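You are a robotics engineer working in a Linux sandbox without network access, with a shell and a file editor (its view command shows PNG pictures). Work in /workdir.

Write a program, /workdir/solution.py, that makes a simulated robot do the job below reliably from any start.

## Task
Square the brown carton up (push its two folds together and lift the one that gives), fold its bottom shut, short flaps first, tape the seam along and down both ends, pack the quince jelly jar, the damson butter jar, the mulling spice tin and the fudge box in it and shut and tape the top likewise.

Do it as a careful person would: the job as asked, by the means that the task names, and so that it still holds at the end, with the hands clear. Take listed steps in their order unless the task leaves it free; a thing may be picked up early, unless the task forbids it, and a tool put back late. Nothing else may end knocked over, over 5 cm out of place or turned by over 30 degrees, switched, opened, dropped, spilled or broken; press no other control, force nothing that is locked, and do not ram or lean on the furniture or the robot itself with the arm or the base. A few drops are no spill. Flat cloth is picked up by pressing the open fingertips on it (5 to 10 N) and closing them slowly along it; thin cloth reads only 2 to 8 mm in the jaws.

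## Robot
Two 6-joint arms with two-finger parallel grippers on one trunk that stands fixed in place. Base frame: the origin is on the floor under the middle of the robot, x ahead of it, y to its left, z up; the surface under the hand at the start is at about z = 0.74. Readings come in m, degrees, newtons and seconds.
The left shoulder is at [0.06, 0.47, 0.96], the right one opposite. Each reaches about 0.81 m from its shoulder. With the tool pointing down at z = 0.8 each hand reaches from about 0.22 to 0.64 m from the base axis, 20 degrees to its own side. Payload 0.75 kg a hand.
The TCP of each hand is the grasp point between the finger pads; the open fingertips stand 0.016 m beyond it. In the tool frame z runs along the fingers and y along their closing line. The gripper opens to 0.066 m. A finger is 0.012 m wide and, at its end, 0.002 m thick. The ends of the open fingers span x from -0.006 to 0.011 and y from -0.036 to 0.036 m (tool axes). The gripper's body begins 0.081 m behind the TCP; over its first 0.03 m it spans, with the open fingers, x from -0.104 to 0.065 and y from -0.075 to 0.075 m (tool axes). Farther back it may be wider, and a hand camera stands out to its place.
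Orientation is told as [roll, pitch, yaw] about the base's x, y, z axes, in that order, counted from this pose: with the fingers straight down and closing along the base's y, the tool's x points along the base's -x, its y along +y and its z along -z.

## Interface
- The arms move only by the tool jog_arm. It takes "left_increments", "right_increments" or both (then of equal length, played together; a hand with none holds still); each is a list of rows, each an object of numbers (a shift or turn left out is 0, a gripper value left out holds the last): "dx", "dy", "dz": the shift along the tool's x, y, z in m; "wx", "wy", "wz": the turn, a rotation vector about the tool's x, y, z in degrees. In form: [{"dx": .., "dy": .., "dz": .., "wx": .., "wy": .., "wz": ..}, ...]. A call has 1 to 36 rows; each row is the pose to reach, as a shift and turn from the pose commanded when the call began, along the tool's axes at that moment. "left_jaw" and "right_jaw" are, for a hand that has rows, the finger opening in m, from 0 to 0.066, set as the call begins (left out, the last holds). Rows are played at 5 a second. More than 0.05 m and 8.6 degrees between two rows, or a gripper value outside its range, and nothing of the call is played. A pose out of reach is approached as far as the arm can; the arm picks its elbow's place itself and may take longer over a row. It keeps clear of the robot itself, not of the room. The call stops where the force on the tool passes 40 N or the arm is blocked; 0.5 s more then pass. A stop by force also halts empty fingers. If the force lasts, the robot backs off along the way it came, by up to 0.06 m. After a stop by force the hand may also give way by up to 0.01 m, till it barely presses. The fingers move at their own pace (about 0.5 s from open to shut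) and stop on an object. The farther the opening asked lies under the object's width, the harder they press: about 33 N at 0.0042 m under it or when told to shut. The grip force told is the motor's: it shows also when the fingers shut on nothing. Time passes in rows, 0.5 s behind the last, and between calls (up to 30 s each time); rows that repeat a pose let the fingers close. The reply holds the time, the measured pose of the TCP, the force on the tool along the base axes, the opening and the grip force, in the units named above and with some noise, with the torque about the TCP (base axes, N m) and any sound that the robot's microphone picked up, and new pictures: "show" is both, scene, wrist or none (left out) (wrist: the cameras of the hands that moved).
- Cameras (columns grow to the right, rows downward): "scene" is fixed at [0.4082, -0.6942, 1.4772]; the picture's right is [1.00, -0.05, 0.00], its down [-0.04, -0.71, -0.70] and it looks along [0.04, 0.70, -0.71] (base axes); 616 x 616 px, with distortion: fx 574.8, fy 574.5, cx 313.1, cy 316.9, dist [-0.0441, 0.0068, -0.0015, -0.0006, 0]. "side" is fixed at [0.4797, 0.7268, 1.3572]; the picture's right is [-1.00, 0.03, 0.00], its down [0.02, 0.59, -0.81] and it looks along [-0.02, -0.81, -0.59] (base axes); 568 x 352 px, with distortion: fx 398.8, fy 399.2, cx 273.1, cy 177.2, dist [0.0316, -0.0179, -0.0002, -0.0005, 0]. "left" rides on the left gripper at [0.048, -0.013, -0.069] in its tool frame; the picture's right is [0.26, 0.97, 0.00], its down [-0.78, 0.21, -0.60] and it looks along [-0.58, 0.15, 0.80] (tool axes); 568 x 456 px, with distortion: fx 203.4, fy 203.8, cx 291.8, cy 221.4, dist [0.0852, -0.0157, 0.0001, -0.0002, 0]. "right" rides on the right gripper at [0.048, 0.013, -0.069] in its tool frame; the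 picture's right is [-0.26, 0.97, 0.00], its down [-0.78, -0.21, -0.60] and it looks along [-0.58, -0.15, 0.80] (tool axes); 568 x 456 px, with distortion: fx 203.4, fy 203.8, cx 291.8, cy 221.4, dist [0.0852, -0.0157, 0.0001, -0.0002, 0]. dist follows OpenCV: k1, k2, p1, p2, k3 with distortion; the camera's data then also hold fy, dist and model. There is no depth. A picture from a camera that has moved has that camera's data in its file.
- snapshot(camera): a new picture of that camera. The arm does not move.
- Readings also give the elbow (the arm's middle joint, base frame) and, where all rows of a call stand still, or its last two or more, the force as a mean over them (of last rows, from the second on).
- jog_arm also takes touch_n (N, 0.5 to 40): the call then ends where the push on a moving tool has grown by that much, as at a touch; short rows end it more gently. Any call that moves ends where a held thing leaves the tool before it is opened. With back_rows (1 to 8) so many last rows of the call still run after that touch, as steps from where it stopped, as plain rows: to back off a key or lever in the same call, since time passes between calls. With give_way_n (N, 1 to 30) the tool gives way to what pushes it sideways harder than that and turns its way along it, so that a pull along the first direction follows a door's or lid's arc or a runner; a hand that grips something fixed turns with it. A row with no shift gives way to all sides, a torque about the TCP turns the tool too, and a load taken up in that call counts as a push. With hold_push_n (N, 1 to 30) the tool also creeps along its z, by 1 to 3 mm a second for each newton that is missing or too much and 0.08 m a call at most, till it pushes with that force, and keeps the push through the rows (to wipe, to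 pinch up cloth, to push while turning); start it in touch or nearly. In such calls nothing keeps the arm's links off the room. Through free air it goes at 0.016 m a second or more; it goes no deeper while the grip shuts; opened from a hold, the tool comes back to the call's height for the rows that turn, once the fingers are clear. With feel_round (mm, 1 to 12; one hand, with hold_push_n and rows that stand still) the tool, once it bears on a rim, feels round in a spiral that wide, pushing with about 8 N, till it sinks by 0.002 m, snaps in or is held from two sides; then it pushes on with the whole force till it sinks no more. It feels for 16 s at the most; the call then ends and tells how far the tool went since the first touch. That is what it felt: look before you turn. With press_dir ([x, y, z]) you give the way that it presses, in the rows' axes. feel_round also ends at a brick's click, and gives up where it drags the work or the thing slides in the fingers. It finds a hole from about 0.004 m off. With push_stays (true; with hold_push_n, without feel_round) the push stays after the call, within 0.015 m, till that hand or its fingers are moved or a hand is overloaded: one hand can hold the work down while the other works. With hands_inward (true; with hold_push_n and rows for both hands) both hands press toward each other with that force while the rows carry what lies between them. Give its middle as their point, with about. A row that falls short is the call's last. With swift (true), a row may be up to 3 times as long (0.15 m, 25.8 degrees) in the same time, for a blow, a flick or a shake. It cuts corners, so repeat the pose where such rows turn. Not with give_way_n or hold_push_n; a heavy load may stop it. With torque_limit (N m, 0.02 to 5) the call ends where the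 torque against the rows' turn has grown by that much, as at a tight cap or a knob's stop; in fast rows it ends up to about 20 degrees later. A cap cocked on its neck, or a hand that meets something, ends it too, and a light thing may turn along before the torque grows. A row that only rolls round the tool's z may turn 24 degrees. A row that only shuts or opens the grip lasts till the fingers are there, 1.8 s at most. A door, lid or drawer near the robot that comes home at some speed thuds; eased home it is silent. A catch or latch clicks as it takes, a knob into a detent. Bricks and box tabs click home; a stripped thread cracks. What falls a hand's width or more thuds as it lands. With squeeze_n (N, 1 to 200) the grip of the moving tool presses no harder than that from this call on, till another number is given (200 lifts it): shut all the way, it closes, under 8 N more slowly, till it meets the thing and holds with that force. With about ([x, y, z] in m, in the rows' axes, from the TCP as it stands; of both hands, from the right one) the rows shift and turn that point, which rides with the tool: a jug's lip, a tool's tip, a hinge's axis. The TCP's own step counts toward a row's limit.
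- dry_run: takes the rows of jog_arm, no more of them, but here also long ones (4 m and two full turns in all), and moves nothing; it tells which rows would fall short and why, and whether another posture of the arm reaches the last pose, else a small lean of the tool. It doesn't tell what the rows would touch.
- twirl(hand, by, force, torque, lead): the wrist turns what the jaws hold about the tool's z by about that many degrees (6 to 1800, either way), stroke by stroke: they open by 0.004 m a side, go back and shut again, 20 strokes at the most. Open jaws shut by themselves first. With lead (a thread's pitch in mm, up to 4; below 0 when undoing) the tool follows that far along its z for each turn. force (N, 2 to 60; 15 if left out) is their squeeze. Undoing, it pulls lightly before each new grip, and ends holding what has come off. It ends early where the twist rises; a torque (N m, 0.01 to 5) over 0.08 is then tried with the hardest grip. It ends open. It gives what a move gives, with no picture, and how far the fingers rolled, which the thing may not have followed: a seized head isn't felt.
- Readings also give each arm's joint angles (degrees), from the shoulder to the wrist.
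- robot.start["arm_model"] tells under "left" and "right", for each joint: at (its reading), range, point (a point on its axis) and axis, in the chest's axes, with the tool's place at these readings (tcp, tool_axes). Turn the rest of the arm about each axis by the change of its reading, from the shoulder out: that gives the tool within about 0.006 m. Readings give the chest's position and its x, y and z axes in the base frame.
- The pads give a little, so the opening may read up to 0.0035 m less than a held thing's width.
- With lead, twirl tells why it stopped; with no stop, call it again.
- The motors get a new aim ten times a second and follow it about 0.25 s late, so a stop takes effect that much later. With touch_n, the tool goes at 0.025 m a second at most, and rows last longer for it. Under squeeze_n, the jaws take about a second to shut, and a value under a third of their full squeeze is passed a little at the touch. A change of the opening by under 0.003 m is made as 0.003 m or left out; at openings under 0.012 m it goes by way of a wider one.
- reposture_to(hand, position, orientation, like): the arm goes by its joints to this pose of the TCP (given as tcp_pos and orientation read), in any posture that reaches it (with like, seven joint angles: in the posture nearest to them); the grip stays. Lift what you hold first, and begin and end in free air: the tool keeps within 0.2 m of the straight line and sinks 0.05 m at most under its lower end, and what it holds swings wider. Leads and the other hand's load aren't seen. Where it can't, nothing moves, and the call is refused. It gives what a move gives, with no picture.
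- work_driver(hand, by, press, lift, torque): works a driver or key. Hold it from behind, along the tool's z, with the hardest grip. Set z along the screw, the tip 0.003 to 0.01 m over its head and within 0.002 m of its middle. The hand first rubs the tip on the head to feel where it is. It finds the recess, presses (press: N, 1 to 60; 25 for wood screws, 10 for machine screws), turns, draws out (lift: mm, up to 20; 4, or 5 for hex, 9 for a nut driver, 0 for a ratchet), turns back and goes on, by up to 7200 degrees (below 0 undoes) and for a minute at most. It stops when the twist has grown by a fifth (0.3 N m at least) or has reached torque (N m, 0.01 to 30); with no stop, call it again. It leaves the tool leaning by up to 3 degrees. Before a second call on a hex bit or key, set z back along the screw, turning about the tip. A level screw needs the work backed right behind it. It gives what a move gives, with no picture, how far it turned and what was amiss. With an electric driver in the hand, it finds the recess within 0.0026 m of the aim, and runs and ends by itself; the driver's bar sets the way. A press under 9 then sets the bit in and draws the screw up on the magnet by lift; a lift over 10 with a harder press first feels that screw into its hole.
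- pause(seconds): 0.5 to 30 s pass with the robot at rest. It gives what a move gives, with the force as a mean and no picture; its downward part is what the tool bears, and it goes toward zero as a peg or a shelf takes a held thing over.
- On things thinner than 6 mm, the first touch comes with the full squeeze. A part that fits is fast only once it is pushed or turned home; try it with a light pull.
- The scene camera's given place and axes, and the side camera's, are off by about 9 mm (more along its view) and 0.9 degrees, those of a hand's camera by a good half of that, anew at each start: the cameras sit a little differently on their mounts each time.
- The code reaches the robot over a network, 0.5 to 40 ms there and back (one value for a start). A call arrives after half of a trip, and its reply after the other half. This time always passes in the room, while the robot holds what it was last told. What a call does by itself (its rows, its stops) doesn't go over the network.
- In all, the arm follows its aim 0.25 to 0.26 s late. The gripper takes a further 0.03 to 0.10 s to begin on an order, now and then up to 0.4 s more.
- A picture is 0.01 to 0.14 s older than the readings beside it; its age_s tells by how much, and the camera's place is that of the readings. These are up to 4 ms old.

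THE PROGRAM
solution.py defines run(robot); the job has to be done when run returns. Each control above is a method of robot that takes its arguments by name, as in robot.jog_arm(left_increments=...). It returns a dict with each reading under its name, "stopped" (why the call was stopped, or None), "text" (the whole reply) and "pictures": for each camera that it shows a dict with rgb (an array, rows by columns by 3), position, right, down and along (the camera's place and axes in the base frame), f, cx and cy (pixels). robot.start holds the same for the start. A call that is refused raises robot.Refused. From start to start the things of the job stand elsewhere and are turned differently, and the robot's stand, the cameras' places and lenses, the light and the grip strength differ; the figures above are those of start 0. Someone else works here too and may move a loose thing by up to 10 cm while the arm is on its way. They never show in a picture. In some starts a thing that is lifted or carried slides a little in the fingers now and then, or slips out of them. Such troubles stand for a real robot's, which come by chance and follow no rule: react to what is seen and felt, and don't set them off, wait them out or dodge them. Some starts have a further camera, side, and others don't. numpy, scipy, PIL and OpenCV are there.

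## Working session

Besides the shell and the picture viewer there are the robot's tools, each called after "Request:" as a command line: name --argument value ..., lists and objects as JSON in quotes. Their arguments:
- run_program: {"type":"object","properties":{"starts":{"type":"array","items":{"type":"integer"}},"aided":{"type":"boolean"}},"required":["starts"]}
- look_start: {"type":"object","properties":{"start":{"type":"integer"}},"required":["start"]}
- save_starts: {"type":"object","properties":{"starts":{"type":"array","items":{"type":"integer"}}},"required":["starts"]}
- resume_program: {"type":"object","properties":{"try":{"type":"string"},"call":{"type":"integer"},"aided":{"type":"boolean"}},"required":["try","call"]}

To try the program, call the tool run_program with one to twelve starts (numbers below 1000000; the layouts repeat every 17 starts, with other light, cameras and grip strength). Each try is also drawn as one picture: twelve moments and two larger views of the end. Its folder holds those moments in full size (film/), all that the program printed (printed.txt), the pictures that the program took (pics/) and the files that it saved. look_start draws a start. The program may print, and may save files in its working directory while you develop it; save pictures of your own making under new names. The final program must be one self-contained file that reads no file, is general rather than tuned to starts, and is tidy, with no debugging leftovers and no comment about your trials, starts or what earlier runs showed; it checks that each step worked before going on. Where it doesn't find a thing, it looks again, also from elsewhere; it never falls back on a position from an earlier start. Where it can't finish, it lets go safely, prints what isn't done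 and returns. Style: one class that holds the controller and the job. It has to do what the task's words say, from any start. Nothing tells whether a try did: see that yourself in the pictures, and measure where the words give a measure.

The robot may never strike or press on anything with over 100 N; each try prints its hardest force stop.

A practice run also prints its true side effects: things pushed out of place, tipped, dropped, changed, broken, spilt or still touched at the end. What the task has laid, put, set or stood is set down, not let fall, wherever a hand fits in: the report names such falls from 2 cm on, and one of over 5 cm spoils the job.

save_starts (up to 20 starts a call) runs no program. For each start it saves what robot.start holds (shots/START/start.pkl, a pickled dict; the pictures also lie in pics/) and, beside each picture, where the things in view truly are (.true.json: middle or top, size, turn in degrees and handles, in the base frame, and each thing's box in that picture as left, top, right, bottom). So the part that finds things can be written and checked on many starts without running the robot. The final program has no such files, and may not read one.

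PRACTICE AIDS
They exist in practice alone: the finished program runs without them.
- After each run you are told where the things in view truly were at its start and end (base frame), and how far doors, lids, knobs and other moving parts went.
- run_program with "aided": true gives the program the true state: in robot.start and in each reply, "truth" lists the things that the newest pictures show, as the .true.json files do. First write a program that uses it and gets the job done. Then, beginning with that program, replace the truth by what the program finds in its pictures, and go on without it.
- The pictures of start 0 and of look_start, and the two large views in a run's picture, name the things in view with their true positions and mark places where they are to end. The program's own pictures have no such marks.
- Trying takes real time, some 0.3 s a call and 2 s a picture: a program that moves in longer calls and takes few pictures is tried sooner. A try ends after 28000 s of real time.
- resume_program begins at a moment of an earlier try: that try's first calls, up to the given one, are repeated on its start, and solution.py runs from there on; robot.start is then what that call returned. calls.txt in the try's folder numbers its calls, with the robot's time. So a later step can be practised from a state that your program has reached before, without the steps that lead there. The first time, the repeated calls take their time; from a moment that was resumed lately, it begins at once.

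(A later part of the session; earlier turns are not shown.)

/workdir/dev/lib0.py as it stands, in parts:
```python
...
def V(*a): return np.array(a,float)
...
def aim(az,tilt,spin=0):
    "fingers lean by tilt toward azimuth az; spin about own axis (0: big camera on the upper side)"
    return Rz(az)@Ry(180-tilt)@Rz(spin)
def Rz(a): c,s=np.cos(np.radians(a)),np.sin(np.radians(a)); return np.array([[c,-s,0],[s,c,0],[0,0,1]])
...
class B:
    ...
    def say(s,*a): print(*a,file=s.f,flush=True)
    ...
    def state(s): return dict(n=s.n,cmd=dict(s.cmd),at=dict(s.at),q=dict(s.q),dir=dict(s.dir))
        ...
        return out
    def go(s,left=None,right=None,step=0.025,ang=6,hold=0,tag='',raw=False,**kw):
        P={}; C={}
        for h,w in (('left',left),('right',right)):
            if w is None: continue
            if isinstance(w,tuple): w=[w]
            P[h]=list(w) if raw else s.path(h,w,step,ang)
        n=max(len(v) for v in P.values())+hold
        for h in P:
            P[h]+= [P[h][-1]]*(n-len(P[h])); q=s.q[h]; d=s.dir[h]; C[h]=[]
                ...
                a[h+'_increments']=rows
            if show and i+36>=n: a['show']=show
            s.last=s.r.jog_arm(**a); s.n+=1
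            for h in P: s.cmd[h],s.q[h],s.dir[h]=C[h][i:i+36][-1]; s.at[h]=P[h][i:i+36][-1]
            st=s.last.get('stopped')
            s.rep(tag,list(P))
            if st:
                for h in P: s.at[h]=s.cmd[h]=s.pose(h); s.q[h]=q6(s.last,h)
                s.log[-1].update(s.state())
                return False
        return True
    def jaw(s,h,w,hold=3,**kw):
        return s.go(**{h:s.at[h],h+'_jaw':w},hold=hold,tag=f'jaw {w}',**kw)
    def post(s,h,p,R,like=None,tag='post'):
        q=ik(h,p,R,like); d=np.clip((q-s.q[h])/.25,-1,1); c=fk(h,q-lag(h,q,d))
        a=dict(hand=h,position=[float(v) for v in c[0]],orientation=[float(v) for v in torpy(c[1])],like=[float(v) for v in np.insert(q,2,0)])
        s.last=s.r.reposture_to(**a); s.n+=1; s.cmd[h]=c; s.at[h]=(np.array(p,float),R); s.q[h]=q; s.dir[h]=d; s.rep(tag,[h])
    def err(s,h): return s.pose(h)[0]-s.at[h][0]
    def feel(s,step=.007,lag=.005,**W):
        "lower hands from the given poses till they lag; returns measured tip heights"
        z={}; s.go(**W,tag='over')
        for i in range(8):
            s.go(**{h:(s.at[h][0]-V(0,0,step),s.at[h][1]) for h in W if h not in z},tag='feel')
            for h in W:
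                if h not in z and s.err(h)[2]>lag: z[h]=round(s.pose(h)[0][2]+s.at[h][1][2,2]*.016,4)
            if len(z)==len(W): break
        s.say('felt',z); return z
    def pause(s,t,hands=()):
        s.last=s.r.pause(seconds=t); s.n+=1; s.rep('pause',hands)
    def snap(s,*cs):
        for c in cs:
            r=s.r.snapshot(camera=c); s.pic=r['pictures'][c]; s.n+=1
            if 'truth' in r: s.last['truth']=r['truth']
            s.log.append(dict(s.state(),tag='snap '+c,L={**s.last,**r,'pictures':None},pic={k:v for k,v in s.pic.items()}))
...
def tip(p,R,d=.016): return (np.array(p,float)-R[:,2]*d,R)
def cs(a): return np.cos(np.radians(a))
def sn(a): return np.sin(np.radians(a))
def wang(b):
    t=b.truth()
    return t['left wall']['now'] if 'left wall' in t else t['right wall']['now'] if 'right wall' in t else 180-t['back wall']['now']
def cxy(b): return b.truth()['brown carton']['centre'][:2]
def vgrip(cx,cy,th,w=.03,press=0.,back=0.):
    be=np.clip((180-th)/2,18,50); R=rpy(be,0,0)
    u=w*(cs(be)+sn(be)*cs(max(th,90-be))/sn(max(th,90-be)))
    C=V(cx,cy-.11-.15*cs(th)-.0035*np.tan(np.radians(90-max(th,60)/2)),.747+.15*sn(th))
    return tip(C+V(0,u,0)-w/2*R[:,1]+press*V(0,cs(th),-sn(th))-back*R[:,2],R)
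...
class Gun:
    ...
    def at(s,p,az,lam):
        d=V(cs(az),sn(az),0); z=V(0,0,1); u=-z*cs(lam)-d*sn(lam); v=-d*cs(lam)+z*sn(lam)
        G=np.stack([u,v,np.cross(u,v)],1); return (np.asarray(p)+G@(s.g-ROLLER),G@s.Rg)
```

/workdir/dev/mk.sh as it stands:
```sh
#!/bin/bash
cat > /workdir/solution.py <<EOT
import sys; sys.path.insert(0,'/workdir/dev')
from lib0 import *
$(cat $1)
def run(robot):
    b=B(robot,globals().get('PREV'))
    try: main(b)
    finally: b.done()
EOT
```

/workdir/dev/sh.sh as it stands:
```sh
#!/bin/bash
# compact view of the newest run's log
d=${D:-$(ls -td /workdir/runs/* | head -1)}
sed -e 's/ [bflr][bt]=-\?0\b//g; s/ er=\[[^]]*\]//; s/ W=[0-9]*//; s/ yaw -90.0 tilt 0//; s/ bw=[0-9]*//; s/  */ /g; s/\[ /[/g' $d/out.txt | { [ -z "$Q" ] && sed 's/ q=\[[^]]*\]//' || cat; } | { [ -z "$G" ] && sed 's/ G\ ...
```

View /tmp/m.png

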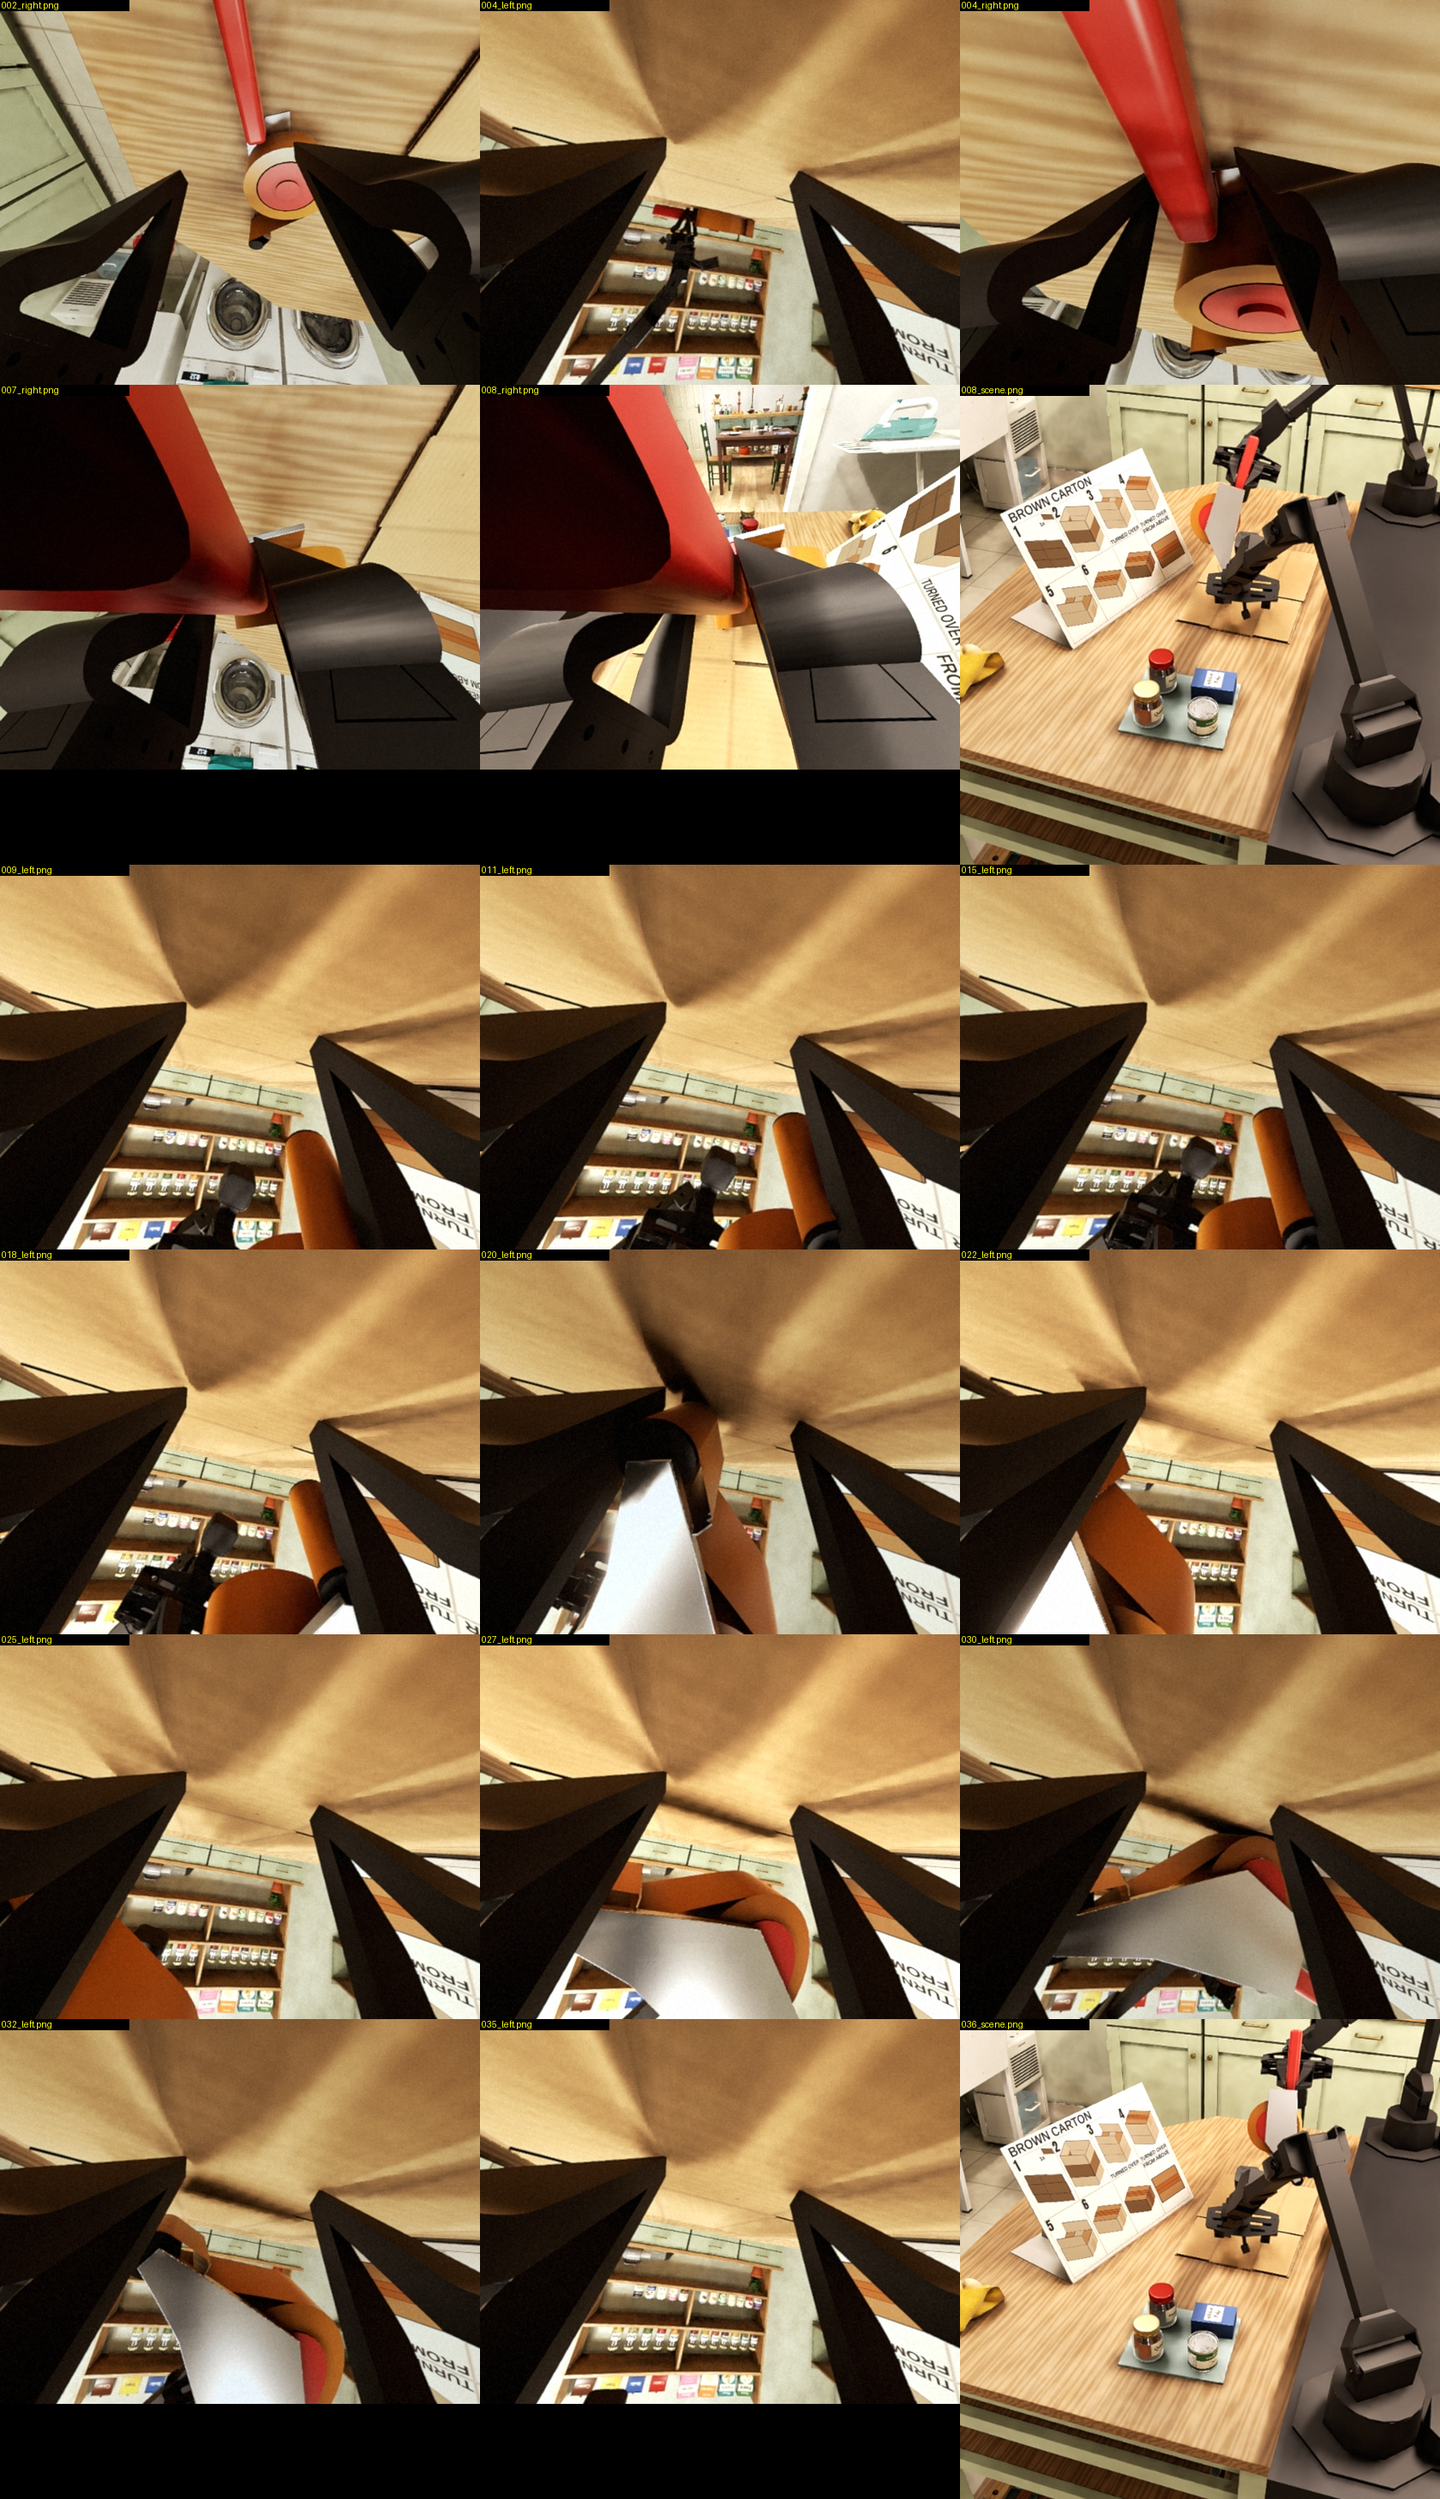

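```bash
cd /workdir/dev; python3 - <<'EOF'
s=open('lib0.py').read()
s=s.replace("""                s.log[-1].update(s.state())
                return False""","""                s.log[-1].update(s.state())
                if 'held thing left' in st and through:
                    k=i+int(st.split('row ')[1].split()[0]); rest={h:P[h][min(k,n-1):] for h in P}
                    return s.go(**rest,step=max(step,.03),ang=7,tag=tag+'+',**{a:v for a,v in kw.items() if 'jaw' not in a})
                return False""").replace("tag='',raw=False,**kw):","tag='',raw=False,through=True,**kw):")
open('lib0.py','w').write(s)
EOF
cat > sq.py <<'EOF'
def square(b,top=165):
    fake='Fake' in str(b.r)
    cx,cy=cxy(b); yl=cy+.113; yr=cy-.263
    RL,RR=aim(-90,22),aim(90,22)
    b.post('left',*tip((cx,yl+.03,.79),RL)); b.post('right',*tip((cx,yr-.03,.79),RR))
    z=b.feel(left=tip((cx,yl+.025,.76),RL),right=tip((cx,yr-.025,.76),RR),left_jaw=.04,right_jaw=.04) if not fake else dict(left=.745,right=.745)
    L=lambda dy,dz,R=RL: tip((cx,yl+dy,z['left']+dz),R)
    Rr=lambda a,c,s=0: tip((cx,cy-.11+s-(.153-c)*cs(a),z['right']+.002+(.153-c)*sn(a)),RR)
    b.go(left=[L(.02,0),L(-.003,-.001)],right=[Rr(0,-.02),Rr(0,.0)],step=.01)
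    c=0
    for i in range(8):
        c+=.006; b.go(right=Rr(0,c),tag=f'c={c:.3f}')
        if b.err('right')[1]<-.010: break
    for a in (9,14,18,22,25):
        b.go(right=Rr(a,c),step=.008,tag=f'a={a}')
        if wang(b)>5: break
        c+=.003
    b.go(right=[Rr(a,.008) for a in range(a+5,46,5)],step=.012,tag='45')
    b.go(right=[Rr(a,.008) for a in range(50,93,4)],left=L(0,.002,aim(-90,50)),step=.012,tag='90')
    b.go(right=(b.at['right'][0]+V(0,-.13,0),RR),tag='release')
    cx,cy=cxy(b); th=wang(b) if not fake else 31
    b.go(right=[vgrip(cx,cy,th,back=.05),vgrip(cx,cy,th,back=.008)],right_jaw=.03,tag='regrip')
    b.go(right=[vgrip(cx,cy,a,press=.0) for a in np.arange(th+5,80,5)]+[vgrip(cx,cy,84,press=.005)],tag='84')
    b.go(left=[tip((cx,cy+.16,.87),aim(-90,50)),tip((cx-.07,cy+.3,.98),aim(-70,30))],step=.04,tag='left away')
    b.go(right=[vgrip(cx,cy,a,press=.005) for a in np.arange(90,top+1,5)],tag=f'top {top}')
    b.go(right=[vgrip(cx,cy,a,press=.0) for a in np.arange(top-6,90,-6)]+[vgrip(cx,cy,90,back=.06)],tag='release'); b.pause(1)
EOF
sed -i 's/def feel(s,step=.007,lag=.005,\*\*W):/def feel(s,step=.007,lag=.005,left_jaw=None,right_jaw=None,**W):/; s/z={}; s.go(\*\*W,tag=.over.)/z={}; s.go(**W,tag="over",**{k:v for k,v in dict(left_jaw=left_jaw,right_jaw=right_jaw).items() if v is not None})/' lib0.py
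cat sq.py > e13.py; cat >> e13.py <<'EOF'
def main(b):
    square(b)
    cx,cy=cxy(b); th=wang(b); y=cy-.15*cs(th)*('Fake' not in str(b.r)); z=.8935
    R=aim(0,90,90); x=cx-.045
    b.go(right=[tip((cx-.05,cy-.2,1.0),aim(45,50,45)),tip((x-.11,y,.96),R),tip((x-.11,y,z),R)],right_jaw=.04,step=.035,ang=7,tag='before')
    b.snap('right')
    b.go(right=tip((x,y,z),R),tag='in'); b.jaw('right',0.,hold=2); b.snap('side')
    b.go(right=tip((x,y,z+.09),R),tag='up')
    D=aim(0,0,90)
    b.go(right=tip((.45,-.13,z+.1),D),tag='pitch'); b.snap('side')
    D=Rz(-90)@D
    b.go(right=tip((.39,-.19,z+.08),D),tag='yaw'); b.snap('scene')
    b.go(right=tip((.39,-.19,.74+.126+.045),D),step=.012,tag='down')
    b.jaw('right',.03); b.go(right=tip((.39,-.19,1.03),D),tag='out'); b.snap('scene','side','right')
    for t in b.last.get('truth',[]):
        if 'carton' in t['name']: b.say(t)
EOF
./mk.sh e13.py; python3 fake.py 1; grep -A1 -e before -e '] in' -e pitch -e yaw\ t /tmp/fk/out.txt | grep ' r p' | cut -c1-150
```

```text
   r p=[ 0.248 -0.136  0.895] e=[-1  4  2] er=[ 1.1  0.2 -0. ] F=[0 1 0] w=0.066 g=0 q=[  92   35  123  -88   91 -111]
   r p=[ 0.361 -0.136  0.897] e=[2 4 3] er=[ 0.7 -0.2  0.1] F=[0 1 0] w=0.066 g=0 q=[  73   36  120 -106   83 -113]Traceback (most recent call last):
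  File "/workdir/dev/fake.py", line 41, in <module>
    g=runpy.run_path('/workdir/solution.py'); r=Fake(g.get('PREV')); g['run'](r); print('ok, sim s',round(r.L['time']-r.t0))
                                                                     ~~~~~~~~^^^
  File "/workdir/solution.py", line 47, in run
    try: main(b)
         ~~~~^^^
  File "/workdir/solution.py", line 38, in main
    b.go(right=tip((.45,-.13,z+.1),D),tag='pitch'); b.snap('side')
    ~~~~^^^^^^^^^^^^^^^^^^^^^^^^^^^^^^^^^^^^^^^^^^
  File "/workdir/dev/lib0.py", line 105, in go
    if margin(q2)<0: raise RuntimeError(f'{h} out of reach {p} {torpy(R)} {q2}')
                     ^^^^^^^^^^^^^^^^^^^^^^^^^^^^^^^^^^^^^^^^^^^^^^^^^^^^^^^^^^^
RuntimeError: right out of reach [ 0.4439 -0.1307  1.0078] [  6.   0. -90.] [ 43.0654  28.9234  58.6708 175.9046 -88.02   -46.9499]
```

```bash
cd /workdir/dev; sed -i 's/aim(0,90,90)/aim(0,90,-90)/; s/aim(45,50,45)/aim(45,50,0)/; s/aim(0,0,90)/aim(0,0,-90)/' e13.py; ./mk.sh e13.py; python3 fake.py 1; grep -A1 -e before -e '] in' -e pitch -e '] yaw' /tmp/fk/out.txt | grep ' r p' | cut -c1-150
```

```text
ok, sim s 64
   r p=[ 0.421 -0.44   0.806] e=[ 1 -1  1] er=[ 0.  -0.4 -0.2] F=[0 1 0] w=0.066 g=0 q=[  -7   22  117   30   48 -119]
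   r p=[ 0.423 -0.402  0.766] e=[3 1 5] er=[-0.  -0.8 -0.3] F=[0 1 0] w=0.066 g=0 q=[  -1   27  118   36   40 -120]
   r p=[ 0.423 -0.396  0.767] e=[3 1 5] er=[ 0.  -0.9 -0.3] F=[0 1 0] w=0.066 g=0 q=[   0   27  118   36   39 -119]
   r p=[ 0.423 -0.39   0.767] e=[3 1 5] er=[ 0.  -0.9 -0.3] F=[0 1 0] w=0.066 g=0 q=[   1   27  118   36   39 -119]
   r p=[ 0.424 -0.384  0.767] e=[4 1 5] er=[ 0.  -0.9 -0.3] F=[0 1 0] w=0.066 g=0 q=[   2   27  118   37   39 -118]
   r p=[ 0.424 -0.378  0.766] e=[4 1 4] er=[ 0.  -0.9 -0.3] F=[0 1 0] w=0.066 g=0 q=[   3   27  118   37   38 -117]
   r p=[ 0.424 -0.372  0.766] e=[4 1 4] er=[ 0.1 -0.9 -0.3] F=[0 1 0] w=0.066 g=0 q=[   4   28  118   37   38 -117]
   r p=[ 0.425 -0.366  0.765] e=[5 1 4] er=[ 0.1 -0.9 -0.3] F=[0 1 0] w=0.066 g=0 q=[   5   28  118   37   38 -116]
   r p=[ 0.426 -0.36   0.765] e=[6 1 3] er=[ 0.1 -0.9 -0.3] F=[0 1 0] w=0.066 g=0 q=[   6   28  117   38   38 -115]
   r p=[ 0.429 -0.358  0.792] e=[ 9  2 14] er=[ 0.2 -2.2  0.2] F=[0 1 0] w=0.066 g=0 q=[   6   24  117   35   40 -112]
   r p=[ 0.43  -0.353  0.802] e=[10  2 15] er=[ 0.3 -2.4  0.2] F=[0 1 0] w=0.066 g=0 q=[   6   23  117   35   41 -111]
   r p=[ 0.43  -0.348  0.808] e=[10  2 15] er=[ 0.3 -2.4  0.2] F=[0 1 0] w=0.066 g=0 q=[   7   22  117   34   42 -109]
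   r p=[ 0.43  -0.343  0.813] e=[10  2 15] er=[ 0.3 -2.4  0.2] F=[0 1 0] w=0.066 g=0 q=[   8   21  117   34   42 -108]
   r p=[ 0.429 -0.338  0.816] e=[ 9  2 15] er=[ 0.3 -2.4  0.2] F=[0 1 0] w=0.066 g=0 q=[   9   21  116   33   42 -107]
   r p=[ 0.427 -0.357  0.879] e=[ 7  1 15] er=[ 0.2 -2.3  0.1] F=[0 1 0] w=0.066 g=0 q=[   6   12  114   28   53 -102]
   r p=[ 0.421 -0.387  0.918] e=[ 1 -1 11] er=[-0.  -1.6  0.2] F=[0 1 0] w=0.066 g=0 q=[   1    7  113   25   61 -102]
   r p=[ 0.421 -0.365  0.829] e=[1 1 1] er=[-0.1 -0.4 -0. ] F=[0 1 0] w=0.066 g=0 q=[ -8  27 118  59  62 -50]
   r p=[ 0.426 -0.267  0.906] e=[ 6  1 15] er=[ 0.1 -2.6 -0. ] F=[0 1 0] w=0.066 g=0 q=[  9  15 115  60  57 -31]
   r p=[ 0.422 -0.135  0.798] e=[2 1 3] er=[ 0.4 -0.4 -0.1] F=[0 1 0] w=0.066 g=0 q=[37 34 95 22 42 22]
   r p=[ 0.424 -0.297  0.955] e=[ 4 -1 15] er=[ 0.1 -2.4  0.1] F=[0 1 0] w=0.066 g=0 q=[  5   8 112  51  64 -22]
   r p=[ 0.248 -0.135  0.896] e=[-1  5  2] er=[1.1 0.  0.2] F=[0 1 0] w=0.066 g=0 q=[ 92  35 123 -88  91  69]
   r p=[ 0.361 -0.136  0.897] e=[2 4 3] er=[ 0.7 -0.2  0.1] F=[0 1 0] w=0.066 g=0 q=[  73   36  120 -106   83   67]
   r p=[ 0.361 -0.136  0.897] e=[2 4 3] er=[ 0.7 -0.2  0.1] F=[0 1 0] w=0.066 g=0 q=[  73   36  120 -106   83   67]
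   r p=[ 0.36  -0.14   0.997] e=[ 1  0 13] er=[ 1.9 -0.3 -0.1] F=[0 1 0] w=0.066 g=0 q=[  73   19  121 -103   80   53]
   r p=[ 0.451 -0.13   1.018] e=[1 0 8] er=[ 0.8 -0.6  0.1] F=[0 1 0] w=0.066 g=0 q=[ 41  34  48   0  97 -49]
   r p=[ 0.39  -0.191  1.005] e=[ 0 -1 15] er=[ 1.6 -1.6 -0.3] F=[0 1 0] w=0.066 g=0 q=[40 13 83  0 81 41]
   r p=[ 0.391 -0.19   0.929] e=[1 0 2] er=[ 0.4 -0.2 -0.4] F=[0 1 0] w=0.066 g=0 q=[40 18 91  0 70 41]
   r p=[ 0.391 -0.19   0.929] e=[1 0 2] er=[ 0.4 -0.2 -0.4] F=[0 1 0] w=0.066 g=0 q=[40 18 91  0 70 41]
   r p=[ 0.389 -0.191  1.065] e=[-1 -1 19] er=[ 1.8 -1.8 -0.3] F=[0 1 0] w=0.066 g=0 q=[40 13 73  0 92 41]
```

```bash
cd /workdir/dev; python3 - <<'EOF'
s=open('e13.py').read()
s=s.replace("tip((x-.11,y,.96),R),tip((x-.11,y,z),R)],right_jaw=.04","tip((x-.1,y,.96),aim(0,62,-90)),tip((x-.1,y,z),aim(0,62,-90))],right_jaw=.05")
s=s.replace("b.go(right=tip((x,y,z),R),tag='in')","b.go(right=[tip((x-.05,y,z),aim(0,72,-90)),tip((x-.02,y,z),aim(0,82,-90)),tip((x,y,z),R)],step=.015,tag='in')")
open('e13.py','w').write(s)
EOF
./mk.sh e13.py; python3 fake.py 1
```

```text
ok, sim s 64
```

Request:
run_program --starts '[1]' --aided true

```text
start 1: the program ran to its end; ended at 62 s after 37 calls; force stops 0; side effects: none; picture: runs/017_start1/film.png
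truly, at the start (base frame, m): brown carton middle [0.42, -0.14, 0.742], turned -90.0 degrees; quince jelly jar middle [0.458, 0.311, 0.784], turned -84.0 degrees; brown carton inside top [0.375, -0.14, 0.818], turned -90.0 degrees; damson butter jar middle [0.459, 0.221, 0.784], turned -84.0 degrees; mulling spice tin middle [0.358, 0.31, 0.773], turned -98.0 degrees; fudge box middle [0.359, 0.22, 0.766], turned -87.0 degrees; brown carton left bottom flap middle [0.335, -0.105, 0.748], turned to 0.0 degrees (shut 90.0, open 0.0); brown carton front bottom flap middle [0.331, -0.14, 0.742], turned to 0.0 degrees (shut 90.0, open 0.0); preserves board middle [0.409, 0.265, 0.744], turned -90.0 degrees; brown carton left wall middle [0.42, -0.105, 0.748], turned to 2.0 degrees (shut 90.0, open 0.0); brown carton back bottom flap middle [0.331, -0.29, 0.751], turned to 0.0 degrees (shut 90.0, open 0.0); brown carton right bottom flap middle [0.335, -0.325, 0.744], turned to -0.0 degrees (shut 90.0, open 0.0); brown carton back wall middle [0.42, -0.29, 0.751], turned to 178.0 degrees (shut 90.0, open 0.0); brown carton left top flap middle [0.505, -0.105, 0.748], turned to 0.0 degrees (shut 90.0, open 0.0); brown carton front top flap middle [0.509, -0.14, 0.742], turned to 0.0 degrees (shut 90.0, open 0.0); brown carton right wall middle [0.42, -0.325, 0.744], turned to 2.0 degrees (shut 90.0, open 0.0)
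truly, at the end (base frame, m): brown carton middle [0.427, 0.102, 0.742], turned -90.0 degrees; quince jelly jar middle [0.458, 0.343, 0.784], turned -84.0 degrees; brown carton inside top [0.382, 0.102, 0.818], turned -90.0 degrees; damson butter jar middle [0.459, 0.253, 0.784], turned -84.0 degrees; mulling spice tin middle [0.358, 0.342, 0.773], turned -97.0 degrees; fudge box middle [0.359, 0.252, 0.766], turned -86.0 degrees; brown carton left bottom flap middle [0.342, 0.146, 0.778], turned to 0.0 degrees (shut 90.0, open 0.0); brown carton left wall middle [0.427, 0.145, 0.778], turned to 26.1 degrees (shut 90.0, open 0.0); brown carton front bottom flap middle [0.338, 0.102, 0.742], turned to 0.4 degrees (shut 90.0, open 0.0); brown carton back bottom flap middle [0.337, -0.032, 0.812], turned to 0.0 degrees (shut 90.0, open 0.0); brown carton left top flap middle [0.512, 0.145, 0.778], turned to 0.0 degrees (shut 90.0, open 0.0); brown carton back wall middle [0.426, -0.033, 0.812], turned to 153.9 degrees (shut 90.0, open 0.0); preserves board middle [0.408, 0.298, 0.744], turned -90.0 degrees; brown carton right wall middle [0.426, -0.077, 0.775], turned to 26.1 degrees (shut 90.0, open 0.0); brown carton right bottom flap middle [0.341, -0.076, 0.775], turned to -0.0 degrees (shut 90.0, open 0.0); brown carton back top flap middle [0.515, -0.033, 0.812], turned to 0.0 degrees (shut 90.0, open 0.0)
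truly, parts that move: brown carton left bottom flap turns from 90 (shut) to 0 (open) degrees: 0 at the start, 0 to 0 on the way, 0 at the end; brown carton front bottom flap turns from 90 (shut) to 0 (open) degrees: 0 at the start, 0 to 0.5 on the way, 0.4 at the end; brown carton left wall turns from 90 (shut) to 0 (open) degrees: 2 at the start, 2 to 93 on the way, 26.1 at the end; brown carton back bottom flap turns from 90 (shut) to 0 (open) degrees: 0 at the start, 0 to 0 on the way, 0 at the end; brown carton right bottom flap turns from 90 (shut) to 0 (open) degrees: -0 at the start, -0 to -0 on the way, -0 at the end; brown carton back wall turns from 90 (shut) to 0 (open) degrees: 178 at the start, 87 to 178 on the way, 153.9 at the end; brown carton left top flap turns from 90 (shut) to 0 (open) degrees: 0 at the start, 0 to 0 on the way, 0 at the end; brown carton front top flap turns from 90 (shut) to 0 (open) degrees: 0 at the start, 0 to 0.2 on the way, 0.2 at the end
```

```bash
cd /workdir; C=230 dev/sh.sh | tail -n +8 | grep -v "c=0"; grep "^{'name" $(ls -td runs/* | head -1)/out.txt | cut -c1-260; python3 dev/mont.py n=3 w=500
```

```text
felt {'left': np.float64(0.7454), 'right': np.float64(0.7454)}
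[7] t=9.5 C[0.42, -0.14, 0.742] lw=2 rw=2  | l p=[0.422 -0.023 0.76 ] e=[2 1 1] F=[-14 18 4] w=0.0401 g=0 | r p=[0.421 -0.409 0.762] e=[1 0 -1] F=[13 0 -8] w=0.0401 g=0
[11] a=9 t=12.8 C[0.419, -0.134, 0.747] yaw -91.0 tilt 3 lw=2 rw=2  | r p=[0.422 -0.402 0.781] e=[2 -13 -2] F=[9 -12 -8] w=0.0401 g=0
[12] a=14 t=13.7 C[0.42, -0.134, 0.742] yaw -91.0 tilt 0 lw=12 rw=12  | r p=[0.421 -0.398 0.792] e=[1 -14 -3] F=[2 -13 -7] w=0.0401 g=0
[13] 45 t=16.6 C[0.42, -0.135, 0.744] yaw -91.0 tilt 1 lw=41 rw=41  | r p=[0.421 -0.366 0.862] e=[1 -5 -1] F=[-2 -4 -8] w=0.0401 g=0
[14] 90 t=19.6 C[0.419, -0.14, 0.746] yaw -90.0 tilt 2 lw=93 rw=93  | l p=[0.426 -0.011 0.758] e=[6 4 0] F=[3 0 2] w=0.0401 g=0 | r p=[0.422 -0.258 0.91 ] e=[2 -2 3] F=[-11 -7 4] w=0.0401 g=0
[15] release t=21.3 C[0.42, -0.146, 0.742] yaw -89.0 tilt 0 lw=32 rw=32  | r p=[0.42 -0.386 0.907] e=[0 0 -1] F=[13 1 -4] w=0.0401 g=0
[16] regrip t=25.4 C[0.42, -0.146, 0.742] yaw -89.0 tilt 0 lw=32 rw=32  | r p=[0.422 -0.371 0.833] e=[2 -1 1] F=[4 -2 4] w=0.03 g=0
[17] 84 t=28.5 C[0.424, -0.142, 0.742] lw=82 rw=82  | r p=[0.423 -0.276 0.9 ] e=[3 -2 9] F=[-8 -4 1] w=0.0302 g=1
[18] left away t=30.8 C[0.426, -0.083, 0.749] yaw -90.0 tilt 4 lw=53 rw=53  | l p=[0.348 0.162 0.992] e=[1 0 -2] F=[11 -9 0] w=0.0401 g=0
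[19] top 165 t=34.5 C[0.428, 0.103, 0.742] lw=15 rw=15  | r p=[0.425 -0.145 0.797] e=[5 -4 2] F=[4 0 7] w=0.0307 g=1
[20] release t=38.1 C[0.427, 0.102, 0.742] lw=26 rw=26  | r p=[0.419 -0.303 0.938] e=[-1 0 -3] F=[-2 0 -9] w=0.0302 g=0
[21] pause t=39.6 C[0.427, 0.102, 0.742] lw=26 rw=26 
[22] before t=44.7 C[0.427, 0.102, 0.742] lw=26 rw=26  | r p=[0.267 -0.032 0.902] e=[-1 1 1] F=[0 4 4] w=0.0502 g=0
[24] in t=46.9 C[0.427, 0.102, 0.742] lw=26 rw=26  | r p=[0.365 -0.032 0.894] e=[-1 0 0] F=[-3 -12 6] w=0.0502 g=0
[25] jaw 0.0 t=48.2 C[0.427, 0.102, 0.742] lw=26 rw=26  | r p=[0.366 -0.032 0.894] e=[0 1 0] F=[-3 -9 4] w=0.0 g=26
[27] up t=49.5 C[0.427, 0.102, 0.742] lw=26 rw=26  | r p=[0.366 -0.033 0.98 ] e=[0 -1 -3] F=[2 8 -6] w=0.0 g=26
[28] pitch t=53.2 C[0.427, 0.102, 0.742] lw=26 rw=26  | r p=[0.449 -0.13 1.011] e=[-1 0 1] F=[-17 -14 -8] w=0.0 g=26
[30] yaw t=56.8 C[0.427, 0.102, 0.742] lw=26 rw=26  | r p=[0.39 -0.189 0.988] e=[0 1 -1] F=[14 12 3] w=0.0 g=26
[32] down t=58.5 C[0.427, 0.102, 0.742] lw=26 rw=26  | r p=[0.39 -0.19 0.928] e=[0 0 1] F=[2 2 6] w=0.0 g=26
[33] jaw 0.03 t=60.9 C[0.427, 0.102, 0.742] lw=26 rw=26  | r p=[0.39 -0.19 0.928] e=[0 0 1] F=[-3 -2 -2] w=0.03 g=0
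[34] out t=62.4 C[0.427, 0.102, 0.742] lw=26 rw=26  | r p=[0.389 -0.191 1.043] e=[-1 -1 -3] F=[-1 0 -8] w=0.03 g=0 |{'name': 'brown carton', 'centre': [0.427, 0.102, 0.742], 'size': [0.22, 0.101, 0.004], 'yaw': -90.0, 'tilt': 0, '
{'name': 'brown carton', 'centre': [0.427, 0.102, 0.742], 'size': [0.22, 0.101, 0.004], 'yaw': -90.0, 'tilt': 0, 'foot_top_z': [0.74, 0.743]}
{'name': 'brown carton inside', 'top': [0.382, 0.102, 0.818], 'size': [0.208, 0.138], 'yaw': -90.0}
{'name': 'brown carton left bottom flap', 'centre': [0.342, 0.146, 0.778], 'handles': [[0.312, 0.124, 0.789]], 'moves': 'turns', 'axis': [-0.01, -0.9, 0.44], 'pivot': [0.381, 0.146, 0.778], 'now': 0.0, 'shut_open': [90.0, 0.0]}
{'name': 'brown carton left wall', 'centre': [0.427, 0.145, 0.778], 'moves': 'turns', 'axis': [-1.0, 0.01, 0.0], 'pivot': [0.427, 0.077, 0.81], 'now': 26.1, 'shut_open': [90.0, 0.0]}
{'name': 'brown carton front bottom flap', 'centre': [0.338, 0.102, 0.742], 'handles': [[0.309, 0.138, 0.742]], 'moves': 'turns', 'axis': [0.01, 1.0, 0.0], 'pivot': [0.376, 0.102, 0.742], 'now': 0.4, 'shut_open': [90.0, 0.0]}
{'name': 'brown carton back bottom flap', 'centre': [0.337, -0.032, 0.812], 'handles': [[0.307, -0.068, 0.812]], 'moves': 'turns', 'axis': [-0.01, -1.0, 0.0], 'pivot': [0.376, -0.033, 0.812], 'now': 0.0, 'shut_open': [90.0, 0.0]}
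{'name': 'brown carton left top flap', 'centre': [0.512, 0.145, 0.778], 'handles': [[0.542, 0.145, 0.778]], 'moves': 'turns', 'axis': [0.01, 0.9, -0.44], 'pivot': [0.474, 0.145, 0.778], 'now': 0.0, 'shut_open': [90.0, 0.0]}
{'name': 'brown carton back wall', 'centre': [0.426, -0.033, 0.812], 'moves': 'turns', 'axis': [-1.0, 0.01, 0.0], 'pivot': [0.425, -0.143, 0.81], 'now': 153.9, 'shut_open': [90.0, 0.0]}
{'name': 'brown carton right wall', 'centre': [0.426, -0.077, 0.775], 'moves': 'turns', 'axis': [-1.0, 0.01, 0.0], 'pivot': [0.426, -0.008, 0.743], 'now': 26.1, 'shut_open': [90.0, 0.0]}
{'name': 'brown carton right bottom flap', 'centre': [0.341, -0.076, 0.775], 'handles': [[0.311, -0.054, 0.764]], 'moves': 'turns', 'axis': [0.01, 0.9, -0.44], 'pivot': [0.379, -0.076, 0.775], 'now': -0.0, 'shut_open': [90.0, 0.0]}
{'name': 'brown carton back top flap', 'centre': [0.515, -0.033, 0.812], 'handles': [[0.545, -0.034, 0.812]], 'moves': 'turns', 'axis': [0.01, 1.0, 0.0], 'pivot': [0.477, -0.033, 0.812], 'now': 0.0, 'shut_open': [90.0, 0.0]}
7
```

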